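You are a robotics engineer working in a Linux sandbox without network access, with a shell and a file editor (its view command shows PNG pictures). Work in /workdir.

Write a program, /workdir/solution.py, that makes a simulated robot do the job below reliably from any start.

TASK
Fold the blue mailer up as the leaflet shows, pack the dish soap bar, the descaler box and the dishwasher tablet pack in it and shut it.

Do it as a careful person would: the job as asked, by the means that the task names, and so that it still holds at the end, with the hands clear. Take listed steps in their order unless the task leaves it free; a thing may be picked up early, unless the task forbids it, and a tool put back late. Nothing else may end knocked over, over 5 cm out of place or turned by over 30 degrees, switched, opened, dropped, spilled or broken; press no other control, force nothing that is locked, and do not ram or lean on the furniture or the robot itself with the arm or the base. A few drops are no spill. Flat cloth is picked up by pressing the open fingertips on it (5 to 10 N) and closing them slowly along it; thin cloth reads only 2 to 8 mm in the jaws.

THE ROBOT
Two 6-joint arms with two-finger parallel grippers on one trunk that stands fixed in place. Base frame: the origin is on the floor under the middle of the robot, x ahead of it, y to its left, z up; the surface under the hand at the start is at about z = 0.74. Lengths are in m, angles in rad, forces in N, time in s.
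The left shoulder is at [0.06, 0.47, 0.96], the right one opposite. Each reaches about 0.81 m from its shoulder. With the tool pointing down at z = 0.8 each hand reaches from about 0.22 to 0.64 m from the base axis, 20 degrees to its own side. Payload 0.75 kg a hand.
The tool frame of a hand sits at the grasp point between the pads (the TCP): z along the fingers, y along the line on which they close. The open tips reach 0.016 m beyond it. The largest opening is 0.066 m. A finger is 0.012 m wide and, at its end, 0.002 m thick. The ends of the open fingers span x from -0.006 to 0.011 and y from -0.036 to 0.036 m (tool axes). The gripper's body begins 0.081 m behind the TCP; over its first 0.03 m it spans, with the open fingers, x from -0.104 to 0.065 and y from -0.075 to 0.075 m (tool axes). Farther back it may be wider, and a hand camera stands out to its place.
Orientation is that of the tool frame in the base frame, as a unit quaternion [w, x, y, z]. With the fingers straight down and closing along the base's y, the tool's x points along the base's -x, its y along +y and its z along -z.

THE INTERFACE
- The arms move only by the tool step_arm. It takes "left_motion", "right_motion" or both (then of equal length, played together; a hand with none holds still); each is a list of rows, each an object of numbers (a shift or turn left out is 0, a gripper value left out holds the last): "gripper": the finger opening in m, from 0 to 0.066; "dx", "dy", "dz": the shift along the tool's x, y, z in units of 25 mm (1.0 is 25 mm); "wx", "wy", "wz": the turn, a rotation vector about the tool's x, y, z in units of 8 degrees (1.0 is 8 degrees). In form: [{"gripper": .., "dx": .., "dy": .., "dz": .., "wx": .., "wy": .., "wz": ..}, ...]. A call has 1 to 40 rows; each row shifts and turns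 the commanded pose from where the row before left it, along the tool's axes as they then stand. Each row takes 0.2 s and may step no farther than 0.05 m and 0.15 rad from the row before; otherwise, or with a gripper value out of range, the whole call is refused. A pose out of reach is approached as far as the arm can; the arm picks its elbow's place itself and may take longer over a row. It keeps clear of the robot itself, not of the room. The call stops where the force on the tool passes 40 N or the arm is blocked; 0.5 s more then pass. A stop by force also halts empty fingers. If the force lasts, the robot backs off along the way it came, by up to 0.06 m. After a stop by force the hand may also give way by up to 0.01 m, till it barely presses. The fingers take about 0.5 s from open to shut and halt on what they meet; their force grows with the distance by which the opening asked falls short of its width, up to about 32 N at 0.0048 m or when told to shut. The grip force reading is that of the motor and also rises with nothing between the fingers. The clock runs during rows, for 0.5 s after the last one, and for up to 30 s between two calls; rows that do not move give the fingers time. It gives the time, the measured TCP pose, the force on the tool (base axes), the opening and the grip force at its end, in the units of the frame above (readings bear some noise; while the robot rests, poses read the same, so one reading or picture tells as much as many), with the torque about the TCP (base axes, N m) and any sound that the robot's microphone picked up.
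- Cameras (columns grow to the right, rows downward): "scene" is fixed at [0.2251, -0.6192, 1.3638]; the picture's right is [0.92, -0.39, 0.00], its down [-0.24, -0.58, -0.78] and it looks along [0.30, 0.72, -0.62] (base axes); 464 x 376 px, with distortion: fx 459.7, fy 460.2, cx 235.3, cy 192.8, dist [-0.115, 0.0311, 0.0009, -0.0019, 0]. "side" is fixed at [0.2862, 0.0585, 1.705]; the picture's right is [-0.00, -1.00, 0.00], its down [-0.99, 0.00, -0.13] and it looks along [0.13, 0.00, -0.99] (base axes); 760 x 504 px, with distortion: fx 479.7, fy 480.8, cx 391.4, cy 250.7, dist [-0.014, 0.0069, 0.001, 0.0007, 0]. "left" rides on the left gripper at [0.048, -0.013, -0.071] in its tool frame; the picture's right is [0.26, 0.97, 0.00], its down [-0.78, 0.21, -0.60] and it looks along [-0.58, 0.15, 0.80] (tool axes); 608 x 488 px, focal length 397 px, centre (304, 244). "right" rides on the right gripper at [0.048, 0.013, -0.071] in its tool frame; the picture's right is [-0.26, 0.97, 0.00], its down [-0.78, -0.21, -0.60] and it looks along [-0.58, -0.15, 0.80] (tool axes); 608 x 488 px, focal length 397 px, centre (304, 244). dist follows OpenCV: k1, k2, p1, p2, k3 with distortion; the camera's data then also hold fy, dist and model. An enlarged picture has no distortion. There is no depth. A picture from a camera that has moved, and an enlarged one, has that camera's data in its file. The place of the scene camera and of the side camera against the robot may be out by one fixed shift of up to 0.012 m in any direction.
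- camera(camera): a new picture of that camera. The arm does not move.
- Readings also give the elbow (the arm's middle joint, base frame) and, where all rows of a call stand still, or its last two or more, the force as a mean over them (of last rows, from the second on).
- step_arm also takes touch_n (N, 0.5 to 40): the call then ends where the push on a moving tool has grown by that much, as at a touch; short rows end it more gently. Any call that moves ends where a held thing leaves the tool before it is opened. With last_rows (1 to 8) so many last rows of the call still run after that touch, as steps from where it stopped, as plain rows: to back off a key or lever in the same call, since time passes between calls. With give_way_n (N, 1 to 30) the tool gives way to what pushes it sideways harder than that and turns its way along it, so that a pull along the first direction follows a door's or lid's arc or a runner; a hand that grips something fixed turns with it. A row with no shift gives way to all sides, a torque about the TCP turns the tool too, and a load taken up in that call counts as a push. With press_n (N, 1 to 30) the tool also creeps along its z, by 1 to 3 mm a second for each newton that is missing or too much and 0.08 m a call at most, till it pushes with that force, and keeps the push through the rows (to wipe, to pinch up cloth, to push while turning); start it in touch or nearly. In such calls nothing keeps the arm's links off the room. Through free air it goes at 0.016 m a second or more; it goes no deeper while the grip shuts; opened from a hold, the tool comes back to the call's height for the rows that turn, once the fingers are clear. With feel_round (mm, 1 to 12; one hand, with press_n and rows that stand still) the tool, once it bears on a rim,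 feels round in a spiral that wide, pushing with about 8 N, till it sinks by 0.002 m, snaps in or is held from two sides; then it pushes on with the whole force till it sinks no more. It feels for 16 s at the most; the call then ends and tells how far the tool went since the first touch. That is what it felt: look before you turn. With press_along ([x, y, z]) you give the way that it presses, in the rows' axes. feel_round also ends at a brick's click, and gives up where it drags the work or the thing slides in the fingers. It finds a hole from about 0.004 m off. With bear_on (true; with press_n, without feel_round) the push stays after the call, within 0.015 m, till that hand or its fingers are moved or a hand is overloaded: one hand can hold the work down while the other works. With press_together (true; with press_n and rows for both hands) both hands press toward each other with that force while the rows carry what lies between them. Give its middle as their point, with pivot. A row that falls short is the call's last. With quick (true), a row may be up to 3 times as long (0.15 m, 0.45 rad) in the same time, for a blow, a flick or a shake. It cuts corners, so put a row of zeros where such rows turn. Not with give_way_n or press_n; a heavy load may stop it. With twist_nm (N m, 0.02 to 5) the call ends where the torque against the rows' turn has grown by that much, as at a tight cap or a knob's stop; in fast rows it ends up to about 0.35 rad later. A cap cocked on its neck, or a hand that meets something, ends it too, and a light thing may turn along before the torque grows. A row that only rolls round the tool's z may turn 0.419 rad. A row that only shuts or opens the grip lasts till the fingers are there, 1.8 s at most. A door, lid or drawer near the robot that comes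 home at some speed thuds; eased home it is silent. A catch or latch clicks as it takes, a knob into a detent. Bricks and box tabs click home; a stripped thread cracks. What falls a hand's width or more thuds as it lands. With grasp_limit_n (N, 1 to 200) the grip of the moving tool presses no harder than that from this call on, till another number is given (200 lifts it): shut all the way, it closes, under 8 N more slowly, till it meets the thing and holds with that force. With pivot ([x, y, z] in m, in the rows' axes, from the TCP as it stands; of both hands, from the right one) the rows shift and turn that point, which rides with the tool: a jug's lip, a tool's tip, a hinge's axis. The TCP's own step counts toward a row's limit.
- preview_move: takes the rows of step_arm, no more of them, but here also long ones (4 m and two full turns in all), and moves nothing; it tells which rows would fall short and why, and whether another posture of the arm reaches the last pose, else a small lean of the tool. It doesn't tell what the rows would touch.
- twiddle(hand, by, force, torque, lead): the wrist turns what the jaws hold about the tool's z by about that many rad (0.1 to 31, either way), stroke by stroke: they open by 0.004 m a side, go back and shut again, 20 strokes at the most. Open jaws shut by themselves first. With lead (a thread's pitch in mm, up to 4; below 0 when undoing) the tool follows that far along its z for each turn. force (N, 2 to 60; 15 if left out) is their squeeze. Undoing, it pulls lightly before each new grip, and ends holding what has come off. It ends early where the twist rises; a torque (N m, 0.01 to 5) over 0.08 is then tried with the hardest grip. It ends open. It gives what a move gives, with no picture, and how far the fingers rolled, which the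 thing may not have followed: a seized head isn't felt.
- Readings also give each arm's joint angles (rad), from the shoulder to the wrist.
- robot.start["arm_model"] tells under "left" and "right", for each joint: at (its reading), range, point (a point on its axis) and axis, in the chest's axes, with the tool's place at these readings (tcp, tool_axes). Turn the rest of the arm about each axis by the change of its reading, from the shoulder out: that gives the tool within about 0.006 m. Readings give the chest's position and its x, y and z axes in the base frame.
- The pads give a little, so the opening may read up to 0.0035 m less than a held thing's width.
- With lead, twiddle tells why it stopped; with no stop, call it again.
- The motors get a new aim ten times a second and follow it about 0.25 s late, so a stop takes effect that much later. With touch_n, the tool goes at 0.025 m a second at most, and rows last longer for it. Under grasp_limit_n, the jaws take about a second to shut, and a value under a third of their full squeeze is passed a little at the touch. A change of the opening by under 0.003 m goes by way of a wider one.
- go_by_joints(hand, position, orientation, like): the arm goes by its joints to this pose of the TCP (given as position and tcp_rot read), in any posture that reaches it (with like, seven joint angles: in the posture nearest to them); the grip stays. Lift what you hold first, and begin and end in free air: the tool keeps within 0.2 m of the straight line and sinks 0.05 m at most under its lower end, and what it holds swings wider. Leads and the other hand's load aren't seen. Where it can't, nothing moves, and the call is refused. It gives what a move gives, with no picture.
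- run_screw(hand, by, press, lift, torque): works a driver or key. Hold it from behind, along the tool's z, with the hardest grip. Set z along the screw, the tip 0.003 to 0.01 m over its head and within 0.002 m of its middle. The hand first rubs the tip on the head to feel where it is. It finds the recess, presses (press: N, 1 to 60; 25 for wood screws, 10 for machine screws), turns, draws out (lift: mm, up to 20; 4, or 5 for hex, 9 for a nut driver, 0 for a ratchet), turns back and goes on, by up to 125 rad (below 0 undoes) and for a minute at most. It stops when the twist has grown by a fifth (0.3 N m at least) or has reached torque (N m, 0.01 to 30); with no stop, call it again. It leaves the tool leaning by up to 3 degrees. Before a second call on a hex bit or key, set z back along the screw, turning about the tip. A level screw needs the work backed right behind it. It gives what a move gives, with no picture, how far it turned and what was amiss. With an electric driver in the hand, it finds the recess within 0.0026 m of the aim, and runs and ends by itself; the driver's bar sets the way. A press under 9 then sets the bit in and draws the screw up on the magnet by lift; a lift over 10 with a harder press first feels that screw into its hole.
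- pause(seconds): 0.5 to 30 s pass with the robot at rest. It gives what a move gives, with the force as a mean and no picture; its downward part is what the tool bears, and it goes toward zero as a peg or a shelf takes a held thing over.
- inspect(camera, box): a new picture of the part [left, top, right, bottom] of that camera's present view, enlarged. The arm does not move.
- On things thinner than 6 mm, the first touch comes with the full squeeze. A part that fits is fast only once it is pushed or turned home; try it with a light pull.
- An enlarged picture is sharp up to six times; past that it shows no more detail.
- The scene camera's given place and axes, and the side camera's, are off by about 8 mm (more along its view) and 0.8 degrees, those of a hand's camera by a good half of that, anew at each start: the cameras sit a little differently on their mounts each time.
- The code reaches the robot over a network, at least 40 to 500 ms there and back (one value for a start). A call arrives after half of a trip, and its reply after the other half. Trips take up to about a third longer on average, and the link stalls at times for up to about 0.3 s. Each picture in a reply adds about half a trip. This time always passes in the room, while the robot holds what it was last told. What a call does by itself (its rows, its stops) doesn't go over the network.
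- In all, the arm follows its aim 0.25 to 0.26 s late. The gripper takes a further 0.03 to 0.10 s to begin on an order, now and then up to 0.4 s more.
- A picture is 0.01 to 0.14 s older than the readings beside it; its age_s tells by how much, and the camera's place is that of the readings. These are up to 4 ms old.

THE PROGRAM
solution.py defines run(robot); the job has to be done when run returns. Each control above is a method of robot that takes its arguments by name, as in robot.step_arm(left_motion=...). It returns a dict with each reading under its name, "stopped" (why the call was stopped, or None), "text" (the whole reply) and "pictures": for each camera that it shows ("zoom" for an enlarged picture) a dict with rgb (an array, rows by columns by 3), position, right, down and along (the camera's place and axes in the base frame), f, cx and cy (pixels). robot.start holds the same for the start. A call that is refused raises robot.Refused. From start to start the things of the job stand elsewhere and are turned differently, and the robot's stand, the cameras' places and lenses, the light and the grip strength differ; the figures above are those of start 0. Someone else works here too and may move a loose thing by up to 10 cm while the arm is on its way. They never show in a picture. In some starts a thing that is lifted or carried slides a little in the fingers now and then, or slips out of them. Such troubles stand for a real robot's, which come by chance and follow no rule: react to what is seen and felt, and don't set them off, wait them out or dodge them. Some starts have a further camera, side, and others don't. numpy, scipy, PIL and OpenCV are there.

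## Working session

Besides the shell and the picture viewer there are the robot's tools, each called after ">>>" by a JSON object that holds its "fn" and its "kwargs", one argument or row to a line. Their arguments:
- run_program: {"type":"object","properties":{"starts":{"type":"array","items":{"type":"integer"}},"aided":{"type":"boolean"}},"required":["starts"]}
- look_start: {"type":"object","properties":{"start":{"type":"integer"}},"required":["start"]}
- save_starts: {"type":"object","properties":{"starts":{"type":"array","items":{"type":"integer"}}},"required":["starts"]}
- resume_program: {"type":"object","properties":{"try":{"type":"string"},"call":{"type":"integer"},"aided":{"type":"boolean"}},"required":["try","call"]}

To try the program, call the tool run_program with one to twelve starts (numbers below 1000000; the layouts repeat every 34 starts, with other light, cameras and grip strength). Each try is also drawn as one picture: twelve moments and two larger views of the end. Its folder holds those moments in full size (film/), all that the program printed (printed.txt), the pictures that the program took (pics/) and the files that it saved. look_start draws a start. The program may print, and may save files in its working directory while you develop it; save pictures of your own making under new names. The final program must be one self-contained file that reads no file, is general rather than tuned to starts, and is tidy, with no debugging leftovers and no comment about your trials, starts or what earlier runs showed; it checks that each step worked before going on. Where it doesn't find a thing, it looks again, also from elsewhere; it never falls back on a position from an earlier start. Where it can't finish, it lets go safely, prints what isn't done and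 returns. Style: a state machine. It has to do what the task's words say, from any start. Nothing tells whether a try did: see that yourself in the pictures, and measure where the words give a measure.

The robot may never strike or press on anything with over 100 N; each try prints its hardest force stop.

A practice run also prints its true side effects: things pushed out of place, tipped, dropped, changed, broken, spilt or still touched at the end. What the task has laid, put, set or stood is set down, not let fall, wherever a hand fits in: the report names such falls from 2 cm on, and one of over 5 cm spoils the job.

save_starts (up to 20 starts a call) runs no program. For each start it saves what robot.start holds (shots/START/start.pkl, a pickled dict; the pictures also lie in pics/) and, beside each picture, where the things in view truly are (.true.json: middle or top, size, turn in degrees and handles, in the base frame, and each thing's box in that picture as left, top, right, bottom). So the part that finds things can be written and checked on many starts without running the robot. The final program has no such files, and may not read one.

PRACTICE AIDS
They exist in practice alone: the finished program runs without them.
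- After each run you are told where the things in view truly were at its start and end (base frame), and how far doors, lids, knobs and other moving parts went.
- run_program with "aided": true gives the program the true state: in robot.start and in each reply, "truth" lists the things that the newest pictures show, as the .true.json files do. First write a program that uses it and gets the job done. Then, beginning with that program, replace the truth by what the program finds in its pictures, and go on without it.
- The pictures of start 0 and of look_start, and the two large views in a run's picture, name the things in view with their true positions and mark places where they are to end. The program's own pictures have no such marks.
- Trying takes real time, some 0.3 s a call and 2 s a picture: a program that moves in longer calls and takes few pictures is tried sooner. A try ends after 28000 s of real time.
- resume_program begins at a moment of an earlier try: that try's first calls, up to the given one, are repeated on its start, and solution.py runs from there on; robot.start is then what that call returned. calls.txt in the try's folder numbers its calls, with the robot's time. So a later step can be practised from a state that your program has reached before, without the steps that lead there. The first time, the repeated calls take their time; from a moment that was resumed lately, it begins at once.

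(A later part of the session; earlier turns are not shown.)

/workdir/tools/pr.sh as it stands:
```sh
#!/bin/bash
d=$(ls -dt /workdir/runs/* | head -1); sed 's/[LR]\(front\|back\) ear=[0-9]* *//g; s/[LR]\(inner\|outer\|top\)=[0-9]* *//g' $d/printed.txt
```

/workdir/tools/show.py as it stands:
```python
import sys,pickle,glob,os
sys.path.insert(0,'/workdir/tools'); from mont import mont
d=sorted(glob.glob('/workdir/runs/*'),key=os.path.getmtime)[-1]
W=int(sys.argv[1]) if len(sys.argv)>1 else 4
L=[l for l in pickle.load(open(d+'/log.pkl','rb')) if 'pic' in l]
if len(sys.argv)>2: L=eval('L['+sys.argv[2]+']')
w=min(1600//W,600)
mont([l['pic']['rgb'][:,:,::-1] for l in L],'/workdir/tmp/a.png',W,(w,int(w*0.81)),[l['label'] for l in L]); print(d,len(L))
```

```bash
cd /workdir; tools/pr.sh | head -12; python3 tools/show.py 4 6:
```

```text
t82 L 18 35 155 / 0 3 10 R -10 -205 144 / 2 1 -2 | Lwing=99 M[ 3 -1  1] y4 t0 Rwing=99 back=87 front=87 lid=9 tuck flap=75
home [0.374, 0.014, 0.741] -86.0
R on L 13 37 155 / -1 1 10 R 23 -5 160 / -1 0 1 | Lwing=99 M[0 0 1] y3 t0 Rwing=99 back=87 lid=10 tuck flap=75
L off L -6 141 162 / 2 -1 -2 R 22 -6 159 / -1 -3 1 | Lwing=99 M[7 0 1] y1 t0 Rwing=99 back=87 front=87 lid=17 tuck flap=66
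home [0.381, 0.014, 0.741] -89.0
rim L -13 79 71 / -1 -0 20 R 15 -5 158 / -0 -2 2 | Lwing=99 M[0 0 1] y1 t0 Rwing=99 back=88 front=87 lid=16 tuck flap=66
p1 L -13 80 70 / -2 1 19 R 21 -6 135 / -1 1 4 | Lwing=99 M[0 0 1] y1 t0 Rwing=99 front=87 lid=12 tuck flap=104
p2 L -13 79 70 / -2 1 19 R 12 -7 133 / 4 5 1 | Lwing=99 M[0 0 1] y1 t0 Rwing=99 front=87 lid=14 tuck flap=110
(30, 107, 41, 22) L -13 79 70 / -1 0 19 R -5 -7 123 / 3 5 4 | Lwing=99 M[0 0 1] y1 t0 Rwing=99 front=87 lid=23 tuck flap=111
(45, 107, 39, 28) L -13 79 70 / -2 0 18 R -16 -7 108 / 0 2 4 | Lwing=99 M[0 0 1] y1 t0 Rwing=99 front=87 lid=36 tuck flap=111
(57, 107, 36, 31) L -13 80 70 / -1 1 19 R -23 -6 86 / -1 1 4 | Lwing=99 M[0 0 1] y1 t0 Rwing=99 front=87 lid=55 tuck flap=108
(69, 104, 32, 33) L -13 80 70 / -2 1 18 R -26 -6 75 / -2 -1 9 | Lwing=99 M[0 0 1] y1 t0 Rwing=99 front=87 lid=68 tuck flap=104
/workdir/runs/062_start22 9
```

```bash
cd /workdir; ls; ls dev tools; wc -l dev/*.py tools/*
```

```text
dev
pics
runs
shots
solution.py
start0
tmp
tools
dev:
arm.py
base.py
e1.py
e10.py
e11.py
e12.py
e13.py
e14.py
e15.py
e16.py
e17.py
e18.py
e19.py
e2.py
e20.py
e21.py
e22.py
e23.py
e24.py
e25.py
e26.py
e27.py
e28.py
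e29.py
e3.py
e30.py
e31.py
e32.py
e4.py
e5.py
e6.py
e7.py
e8.py
e9.py
kin.py
model.py
second.py
shape.py
x.py

tools:
des.py
dry.py
ev.py
geo.py
lg.py
lib.py
mk.py
mont.py
ov.py
plot.py
pr.sh
show.py
   123 dev/arm.py
    47 dev/base.py
    15 dev/e1.py
    17 dev/e10.py
     9 dev/e11.py
    10 dev/e12.py
    53 dev/e13.py
    17 dev/e14.py
    43 dev/e15.py
    66 dev/e16.py
    61 dev/e17.py
    62 dev/e18.py
    14 dev/e19.py
     9 dev/e2.py
    61 dev/e20.py
    33 dev/e21.py
    62 dev/e22.py
    91 dev/e23.py
    97 dev/e24.py
   103 dev/e25.py
    42 dev/e26.py
    47 dev/e27.py
    28 dev/e28.py
    37 dev/e29.py
    11 dev/e3.py
    42 dev/e30.py
    43 dev/e31.py
    43 dev/e32.py
    20 dev/e4.py
    17 dev/e5.py
    20 dev/e6.py
    19 dev/e7.py
    22 dev/e8.py
    20 dev/e9.py
    27 dev/kin.py
    83 dev/model.py
    10 dev/second.py
    16 dev/shape.py
   202 dev/x.py
    28 tools/des.py
    52 tools/dry.py
    18 tools/ev.py
    21 tools/geo.py
     8 tools/lg.py
    16 tools/lib.py
    11 tools/mk.py
    14 tools/mont.py
    16 tools/ov.py
     9 tools/plot.py
     2 tools/pr.sh
     8 tools/show.py
  1945 total
```

```bash
cd /workdir; cat dev/base.py dev/kin.py dev/model.py
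```

```text
import numpy as np, cv2, json, pickle, time
from scipy.spatial.transform import Rotation as Rot
HANDS=("left","right")
def unit(v):
    v=np.asarray(v,float); return v/np.linalg.norm(v)
def rotv(w): return Rot.from_rotvec(w).as_matrix()
def logr(R): return Rot.from_matrix(R).as_rotvec()
def pose(R,p):
    T=np.eye(4); T[:3,:3]=R; T[:3,3]=p; return T
def inv(T): return pose(T[:3,:3].T,-T[:3,:3].T@T[:3,3])
def read_pose(r,h):
    q=r[h+"_tcp_rot"]; return pose(Rot.from_quat([q[1],q[2],q[3],q[0]]).as_matrix(),r[h+"_position"])
def frame(z,x):
    z=unit(z); x=np.asarray(x,float); x=unit(x-z*(x@z)); return np.stack([x,np.cross(z,x),z],1)
def blend(A,B,s): return pose(A[:3,:3]@rotv(s*logr(A[:3,:3].T@B[:3,:3])),A[:3,3]+s*(B[:3,3]-A[:3,3]))
def line(A,B,step=0.03,turn=0.13):
    n=int(np.ceil(max(np.linalg.norm(B[:3,3]-A[:3,3])/step,np.linalg.norm(logr(A[:3,:3].T@B[:3,:3]))/turn,1)))
    return [blend(A,B,(i+1)/n) for i in range(n)]
class Raw:
    def __init__(s,robot):
        s.robot=robot; s.r=robot.start; s.cmd={h:read_pose(s.r,h) for h in HANDS}; s.log=[]
    def play(s,paths,grip={},**kw):
        n=max(len(p) for p in paths.values()); rows={}
        for h,p in paths.items():
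            p=list(p)+[p[-1]]*(n-len(p)); out=[]; A=s.cmd[h]
            for B in p:
                D=inv(A)@B; d=D[:3,3]/0.025; w=logr(D[:3,:3])/np.radians(8)
                out.append(dict(zip(("dx","dy","dz","wx","wy","wz"),map(float,[*d,*w])))); A=B
            if h in grip: out[0]["gripper"]=grip[h]
            rows[h+"_motion"]=out; s.cmd[h]=A
        for i in range(0,n,40):
            s.r=s.robot.step_arm(**{k:v[i:i+40] for k,v in rows.items()},**kw)
            if s.r["stopped"]: print("STOP",s.r["stopped"]); break
        s.log.append(dict(cmd=dict(s.cmd),r={k:v for k,v in s.r.items() if k!="pictures"}))
        return s.r
    def go(s,step=0.04,grip={},opts={},**t):
        return s.play({h:line(s.cmd[h],T,step) for h,T in t.items()},grip,**opts)
    def pic(s,cam,box=None):
        r=s.robot.camera(camera=cam) if box is None else s.robot.inspect(camera=cam,box=box)
        p=r["pictures"][cam if box is None else "zoom"]
        s.log.append(dict(cam=cam,pic=p,cmd=dict(s.cmd),r={k:v for k,v in s.r.items() if k!="pictures"},truth=r.get("truth")))
        return p
    def save(s): pickle.dump(s.log,open("log.pkl","wb"))
def boxof(c,P,half):
    P=np.asarray(P)-c["position"]; z=P@c["along"]; u=P@c["right"]/z*c["f"]+c["cx"]; v=P@c["down"]/z*c["f"]+c["cy"]; k=half/z*c["f"]
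    a=c["rgb"].shape[1]/c["rgb"].shape[0]
    return [int(u-k*a),int(v-k),int(u+k*a),int(v+k)]
class Kin:
    """Forward and inverse kinematics of one arm, from the model that the robot gives."""
    USED=[0,1,3,4,5,6]
    def __init__(s,start,hand):
        m=start["arm_model"][hand]; C=np.array(start["chest axes"],float).T; c=np.array(start["chest position"],float)
        pick=lambda k: np.array(m[k],float)[s.USED]
        s.at,s.range=pick("at"),pick("range")
        s.point=pick("point")@C.T+c; s.axis=pick("axis")@C.T; s.axis/=np.linalg.norm(s.axis,axis=1)[:,None]
        s.tool=pose(Rot.from_matrix(C@np.array(m["tool_axes"]).T).as_matrix(),C@m["tcp"]+c)
        s.K=np.array([[[0,-z,y],[z,0,-x],[-y,x,0]] for x,y,z in s.axis]); s.KK=s.K@s.K
    def chain(s,q):
        d=(q-s.at)[:,None,None]; Rs=np.eye(3)+np.sin(d)*s.K+(1-np.cos(d))*s.KK
        R,p=np.eye(3),np.zeros(3); pts=[]; axs=[]
        for Ri,c,a in zip(Rs,s.point,s.axis):
            pts.append(R@c+p); axs.append(R@a); p=p+R@(c-Ri@c); R=R@Ri
        return pose(R,p)@s.tool,np.array(pts),np.array(axs)
    def fk(s,q): return s.chain(q)[0]
    def jac(s,q):
        T,pts,axs=s.chain(q); return T,np.vstack([np.cross(axs,T[:3,3]-pts).T,axs.T])
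    def ik(s,T,q,n=30):
        q=np.array(q,float)
        for _ in range(n):
            A,J=s.jac(q); e=np.r_[T[:3,3]-A[:3,3],logr(T[:3,:3]@A[:3,:3].T)]
            if np.abs(e).max()<2e-5: break
            d=np.linalg.solve(J.T@J+1e-5*np.eye(6),J.T@e); q=q+d*min(1,0.4/np.abs(d).max())
        return q,np.abs(e).max()
    def margin(s,q): return min((q-s.range[:,0]).min(),(s.range[:,1]-q).min())
THICK=0.0028
def mirrored(pts): return pts+[(x,-y) for x,y in pts[::-1]]
def panel_table():
    """name: parent, outline and a point and the axis of its crease, in mm on the flat blank (x to the lid, y to the left)."""
    t={"base":(None,mirrored([(-45.55,83.3),(45.55,83.3)]),(0,0),(1,0)),
       "front":("base",mirrored([(-97,2),(-101,8.5),(-107.8,11.3),(-107.8,79.9),(-45.55,79.9)]),(-45.55,0),(0,1)),
       "back":("base",mirrored([(45.55,79.9),(108.4,79.9)]),(45.55,0),(0,-1)),
       "lid":("back",mirrored([(108.4,72.3),(196,72.3)]),(108.4,0),(0,-1)),
       "tuck":("lid",mirrored([(196,67.2),(230,67.2),(239,65.5),(246.3,60.6),(251,53.5),(252.7,45)]),(196,0),(0,-1))}
    ear=[(49,79.9),(49,116.6),(53.2,121),(90.3,121),(104.9,96),(106,79.9)]
    for n,k in (("left",1),("right",-1)):
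        for name,parent,pts,y in (
            ("outer","base",[(-45.5,83.3),(-46.7,89.5),(-46.7,146.3),(46.7,146.3),(46.7,89.5),(45.5,83.3)],83.3),
            ("top",n+" outer",[(-42.4,146.3),(-42.3,153.15),(42.3,153.15),(42.4,146.3)],146.3),
            ("inner",n+" top",[(-42.3,153.15),(-39.2,213.9),(39.2,213.9),(42.3,153.15)],153.15),
            ("back ear","back",ear,79.9),("front ear","front",[(-x,y) for x,y in ear[::-1]],79.9),
            ("wing","lid",[(111.7,72.3),(112.8,81),(117.2,92.8),(124.9,104),(136.5,116.2),(148.5,125.6),(170.2,125.6),(189.6,72.3)],72.3)):
            t[n+" "+name]=(parent,[(a,k*b) for a,b in pts[::k]],(0,k*y),(k,0))
    return t
PANELS=panel_table(); NAMES=list(PANELS); HINGES=NAMES[1:]
def panel_poses(angles):
    """Pose of each panel (flat-blank coordinates to mailer frame, whose origin is in the base's mid plane); angles in degrees."""
    out={"base":np.eye(4)}
    for n in HINGES:
        parent,_,c,a=PANELS[n]; c=np.array([*c,0])/1000; R=rotv(np.array([*a,0])*np.radians(angles.get(n,0)))
        out[n]=out[parent]@pose(R,c-R@c)
    return out
def apply(T,P): return np.asarray(P)@T[:3,:3].T+T[:3,3]
def rim_samples(step=0.003):
    """Points on the cut edges: panel, place and outward normal."""
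    polys={n:np.float32(PANELS[n][1]) for n in NAMES}; out=[]
    for n,p in polys.items():
        for a,b in zip(p,np.roll(p,-1,0)):
            L=np.linalg.norm(b-a); d=(b-a)/L; nrm=np.array([-d[1],d[0]]); k=max(1,int(L/1000/step))
            for u in (np.arange(k)+0.5)/k:
                q=a+u*(b-a); o=q+0.8*nrm
                if not any(cv2.pointPolygonTest(v,tuple(map(float,o)),False)>=0 for v in polys.values()) and not (abs(q[0])<12 and abs(q[1])>213):
                    out.append((NAMES.index(n),*q/1000,*nrm))
    for k in (1,-1):
        for x in np.arange(-9,10,3.0):
            out+=[(0,x/1000,k*0.074,0,k),(0,x/1000,k*0.0794,0,-k)]
        out+=[(0,e*0.011,k*0.0767,-e,0) for e in (1,-1)]
    return np.array(out)
RIM=rim_samples()
class Cam:
    def __init__(s,pic):
        s.rgb=pic["rgb"]; s.T=pose(Rot.from_matrix(np.stack([pic["right"],pic["down"],pic["along"]],1)).as_matrix(),pic["position"])
        s.f=np.array([pic["f"],pic.get("fy",pic["f"])]); s.c=np.array([pic["cx"],pic["cy"]])-0.5; s.dist=pic.get("dist")
    def project(s,P,T=None):
        T=s.T if T is None else T; Q=(np.asarray(P)-T[:3,3])@T[:3,:3]; z=np.maximum(Q[...,2:],1e-3); n=Q[...,:2]/z
        if s.dist is not None:
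            k1,k2,p1,p2,k3=s.dist; x,y=n[...,0],n[...,1]; r=np.minimum(x*x+y*y,1.2); g=1+r*(k1+r*(k2+r*k3))
            n=np.stack([x*g+2*p1*x*y+p2*(r+2*x*x),y*g+p1*(r+2*y*y)+2*p2*x*y],-1)
        return n*s.f+s.c
def sample(img,uv):
    uv=np.float32(uv); sh=uv.shape[:-1]; uv=uv.reshape(sh[0],-1,2)
    return cv2.remap(img,uv[...,0],uv[...,1],cv2.INTER_LINEAR,borderValue=0).reshape(*sh,*img.shape[2:])
def nudge(T,d): return pose(rotv(d[3:])@T[:3,:3],T[:3,3]+d[:3])
def fit_flat(cam,M,T=None,reaches=(40,25,12,6,4,3,3),keep=None):
    """Camera pose from the outline of the flat blank at M."""
    T=cam.T if T is None else T; T0=T; im=cam.rgb.astype("f4"); blue=cv2.GaussianBlur(im[...,2]-0.6*im[...,0],(0,0),0.7)
    isblue=cv2.GaussianBlur(((im[...,2]-im[...,0])>0.2*im[...,2]+8).astype("f4"),(0,0),0.7); warm=cv2.GaussianBlur((im[...,0]-im[...,2]>12).astype("f4"),(0,0),0.7)
    rim=RIM if keep is None else RIM[np.isin(RIM[:,0],[NAMES.index(n) for n in keep])]
    P=apply(M,np.c_[rim[:,1:3],np.full(len(rim),THICK/2)]); N=np.c_[rim[:,3:5],np.zeros(len(rim))]@M[:3,:3].T; D=np.cross(N,M[:3,2])
    h,w=blue.shape
    for reach in reaches:
        uv=cam.project(P,T); t=cam.project(P+1e-4*D,T)-uv; n=np.c_[-t[:,1],t[:,0]]; n/=np.linalg.norm(n,axis=1)[:,None]+1e-12
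        n*=np.sign(((cam.project(P+1e-4*N,T)-uv)*n).sum(1))[:,None]
        ks=np.arange(-reach-2,reach+2.1,0.5); G=uv[:,None]+ks[None,:,None]*n[:,None]
        pr=sample(blue,G); g=pr[:,:-4]-pr[:,4:]; C=G[:,2:-2]
        ok=(sample(isblue,C-2.5*n[:,None])>0.5)&(np.maximum(sample(warm,C+3*n[:,None]),sample(warm,C+6*n[:,None]))>0.5)
        sc=np.where(ok,g,0)*(1-0.5*np.abs(ks[2:-2])/(reach+1)); i=np.clip(sc.argmax(1),1,g.shape[1]-2); j=np.arange(len(i))
        a,b,c=g[j,i-1],g[j,i],g[j,i+1]; off=ks[2:-2][i]+0.5*np.clip(0.5*(a-c)/np.minimum(a-2*b+c,-1e-3),-1,1)
        use=(sc.max(1)>10)&(uv[:,0]>3)&(uv[:,0]<w-4)&(uv[:,1]>3)&(uv[:,1]<h-4)
        if use.sum()<15: return T0,0,9
        E=(uv+off[:,None]*n)[use]; Pu=P[use]; nu=n[use]
        for _ in range(4):
            f=lambda A:((cam.project(Pu,A)-E)*nu).sum(1)
            r=f(T); J=np.stack([(f(nudge(T,1e-5*e))-r)/1e-5 for e in np.eye(6)],1); sg=max(reach/5,0.6); W=1/(1+(r/sg)**2)/sg**2
            Pr=np.diag(1/np.r_[[0.01]*3,[0.06]*3]**2); d0=np.r_[T[:3,3]-T0[:3,3],logr(T[:3,:3]@T0[:3,:3].T)]
            T=nudge(T,-np.linalg.solve(J.T@(J*W[:,None])+Pr,J.T@(W*r)+Pr@d0))
    return T,int((np.abs(r)<1).sum()),float(np.median(np.abs(r)))
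def flat_pose(x,y,yaw): return pose(rotv([0,0,yaw]),[x,y,0.74+THICK/2])
```

```bash
cd /workdir; cat dev/arm.py dev/shape.py
```

```text
LAG=np.radians([0.25,0.27,0.24,0.12,0.15,0.3]); SAG=np.radians([0,1.0,0.98,3.5,0.7,0])
STIFF=np.array([45,265,227,12,60,12.])
class Arm:
    """One arm: what it reads, where it truly is and what it was last told."""
    def __init__(s,start,hand):
        s.hand=hand; s.kin=Kin(start,hand); s.off=np.zeros(6); s.gain=np.zeros(6); s.mount=np.eye(4); s.mid=np.radians([50,25,110,0,45,0])
        s.read(start); s.resync()
    def read(s,r):
        s.q,_=s.kin.ik(read_pose(r,s.hand),np.array(r[s.hand+"_joint angles"])[Kin.USED])
        s.force=np.array(r[s.hand+"_force"]); s.opening=r[s.hand+"_opening"]
    def resync(s): s.qd=s.q.copy(); s.side=np.zeros(6); s.trim=np.zeros(6); s.load=np.zeros(3); s.qc=s.order(s.q)
    def real(s,q): return q+s.off+s.gain*(q-s.mid)
    def at(s,q): return s.kin.fk(s.real(q))
    @property
    def T(s): return s.at(s.q)
    @property
    def aim(s): return s.at(s.qd)
    def solve(s,T,q):
        r,e=s.kin.ik(T,s.real(q)); return (r-s.off+s.gain*s.mid)/(1+s.gain),e
    def joints(s,path):
        q=s.qd; out=[]
        for T in path:
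            q,e=s.solve(T,q)
            if e>1e-3 or s.kin.margin(q)<0.03: raise RuntimeError(f"{s.hand} out of reach {np.round(T[:3,3],3)} {np.degrees(q).round()}")
            out.append(q)
        return out
    def order(s,q):
        T,pts,axs=s.kin.chain(q); lever=lambda p:np.cross(axs,p-pts)
        weight=0.6*lever(pts[2])[:,2]*(np.arange(6)<2)+1.12*lever(pts[4])[:,2]*(np.arange(6)<3)+lever(apply(T,[-0.05,0,-0.12]))[:,2]
        give=SAG*weight+lever(T[:3,3])@s.load/STIFF
        return q+give+s.side*(LAG+0.41*np.abs(SAG*weight)*(np.arange(6)<3))+s.trim
    def rows(s,qs,load=None):
        out=[]; f0=s.load; f1=f0 if load is None else np.asarray(load,float); A=s.kin.fk(s.qc)
        for i,q in enumerate(qs):
            s.side=np.clip(s.side+(q-s.qd)/0.002,-1,1); s.qd=q; s.load=f0+(f1-f0)*(i+1)/len(qs)
            s.qc=s.order(q)
            B=s.kin.fk(s.qc); D=inv(A)@B; A=B
            out.append(dict(zip(("dx","dy","dz","wx","wy","wz"),map(float,[*D[:3,3]/0.025,*logr(D[:3,:3])/np.radians(8)]))))
        return out
def dense(qs,arm,step,turn):
    out=[]; a=arm.qd
    for b in qs:
        n=max(1,int(np.ceil(np.abs(b-a).max()/0.22)))
        while True:
            part=[a+(b-a)*i/n for i in range(n+1)]; Ts=[arm.kin.fk(q) for q in part]; Ds=[inv(A)@B for A,B in zip(Ts,Ts[1:])]
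            over=max(max(np.linalg.norm(D[:3,3])/step,np.linalg.norm(logr(D[:3,:3]))/turn) for D in Ds)
            if over<=1.02: break
            n=max(n+1,int(n*over))
        out+=part[1:]; a=b
    return out
class Body:
    def __init__(s,robot):
        s.robot=robot; s.r=robot.start; s.arm={h:Arm(robot.start,h) for h in HANDS}; s.log=[]
    def take(s,r):
        s.r=r
        for a in s.arm.values(): a.read(r)
        for k in r:
            if "sound" in k or "hear" in k: print("SOUND",k,r[k])
    def run(s,qs,grip={},load={},step=0.03,turn=0.11,**kw):
        qs={h:dense(v,s.arm[h],step,turn) for h,v in qs.items()}; n=max(map(len,qs.values())); rows={}
        n=max([n]+[int(np.linalg.norm(np.subtract(f,s.arm[h].load))/5)+1 for h,f in load.items()])
        for h,v in qs.items():
            rows[h+"_motion"]=s.arm[h].rows(v+[v[-1]]*(n-len(v)),load.get(h))
            if isinstance(grip.get(h),tuple):
                last,end=grip[h]
                for row,g in zip(rows[h+"_motion"],np.linspace(last,end,len(v)+1)[1:]):
                    if g==end or (abs(g-last)>=0.0032 and abs(g-end)>=0.0032): row["gripper"]=last=float(g)
            elif h in grip: rows[h+"_motion"][0]["gripper"]=grip[h]
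        for i in range(0,n,40):
            s.take(s.robot.step_arm(**{k:v[i:i+40] for k,v in rows.items()},**kw))
            if s.r["stopped"]:
                print("STOP",s.r["stopped"])
                for a in s.arm.values(): a.resync()
                if "held thing" in s.r["stopped"]: break
                raise RuntimeError("stopped")
        s.log.append(dict(q={h:(a.q,a.qd,a.qc) for h,a in s.arm.items()},r={k:v for k,v in s.r.items() if k!="pictures"}))
    def move(s,paths,step=0.02,**kw):
        qs={}
        for h,p in paths.items():
            a=s.arm[h]; A=a.aim; full=[]
            for B in (p if isinstance(p,list) else [p]): full+=line(A,B,step,0.1); A=B
            qs[h]=a.joints(full)
        s.run(qs,**kw)
    def swing(s,targets,**kw):
        qs={}
        for h,T in targets.items():
            a=s.arm[h]; qs[h]=[best_joints(a,T)]
        s.run(qs,**kw)
    def anchor(s,h,q):
        a=s.arm[h]; a.resync(); qc=a.order(q); T=a.kin.fk(qc); x,y,z,w=Rot.from_matrix(T[:3,:3]).as_quat()
        s.take(s.robot.go_by_joints(hand=h,position=list(map(float,T[:3,3])),orientation=[w,x,y,z],like=list(map(float,np.insert(qc,2,0)))))
        a.qc=qc; a.qd=q.copy()
    def learn(s,*hands):
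        for h in hands:
            a=s.arm[h]; a.trim=a.trim+np.where(np.abs(a.side)>0.9,0.5*(a.qd-a.q),0)
    def settle(s,*hands,n=2,tol=0.001):
        for _ in range(n):
            todo=[h for h in hands if np.linalg.norm(s.arm[h].T[:3,3]-s.arm[h].aim[:3,3])>tol]
            if not todo: break
            for h in todo:
                a=s.arm[h]; e=a.qd-a.q; s.learn(h); a.side=np.where(np.abs(e)>0.001,np.sign(e),0)
            s.run({h:[s.arm[h].qd] for h in todo})
    def pic(s,cam,box=None,label=""):
        r=s.robot.camera(camera=cam) if box is None else s.robot.inspect(camera=cam,box=box)
        p=r["pictures"][cam if box is None else "zoom"]
        s.log.append(dict(cam=cam,pic=p,label=label,T={h:a.T for h,a in s.arm.items()},q={h:(a.q,a.qd,a.qc) for h,a in s.arm.items()},g={h:a.opening for h,a in s.arm.items()},truth=r.get("truth")))
        return p
    def save(s): pickle.dump(s.log,open("log.pkl","wb"))
def best_joints(a,T):
    best=None
    for roll in (0,1.3,-1.3):
        for spin in (0,2,-2):
            q,e=a.solve(T,np.array([0.9,0.4,1.8,roll,0.9,spin]))
            if q[4]<0: q=q+[0,0,0,np.pi,-2*q[4],np.pi]
            q[[3,5]]=(q[[3,5]]+np.pi)%(2*np.pi)-np.pi; q,e=a.solve(T,q)
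            if e<1e-3 and a.kin.margin(q)>0.03: return q
    raise RuntimeError(f"{a.hand} cannot reach {np.round(T[:3,3],3)} {np.degrees(q).round()}")
TIP=np.array([0.0035,0,0.016])
def tool(tip,z,x,dy=0.0):
    """Tool pose with the fingertip (dy to the side, for an open hand) at tip; mm."""
    R=frame(z,x); return pose(R,np.asarray(tip,float)/1000-R@(TIP+[0,dy/1000,0]))
def sd(a): return np.sin(np.radians(a))
def cd(a): return np.cos(np.radians(a))
def block(x,y,z,step=8):
    g=[np.linspace(a,b,int(abs(b-a)/step)+2) for a,b in (x,y,z)]; P=np.stack(np.meshgrid(*g,indexing="ij"),-1); m=np.ones(P.shape[:3],bool); m[1:-1,1:-1,1:-1]=False
    return P[m]
def finger_points():
    out=[]
    for z in np.r_[16,13,10,np.arange(6,-82,-5.0)]:
        x0=np.interp(z,[-81,-66,-58,16],[-22,-29,-28,-1.5]); x1=np.interp(z,[-81,-62,-52,-36,16],[16,27,27,17,8.5])
        y0=np.interp(z,[-81,16],[6,0]); y1=np.interp(z,[-81,-42,16],[27,24,1.8])
        out+=[(x,y,z) for x in np.linspace(x0,x1,5) for y in (y0,y1)]
    return np.array(out)
FINGER=finger_points()
TRUNK=np.vstack([block((-25,15),(-75,75),(-110,-81)),block((15,30),(-45,45),(-110,-81)),block((-104,-55),(-22,22),(-145,-83)),block((-55,-25),(-18,18),(-135,-105)),block((-32,28),(-30,30),(-230,-110),12)])
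def hand_points(hand,opening):
    """Points on the gripper's surface, in the tool frame."""
    f=FINGER+[0,500*opening,0]; y=13 if hand=="right" else -13
    return np.vstack([f,f*[1,-1,1],TRUNK,block((42,65),(y-12,y+12),(-90,-65))])/1000
```

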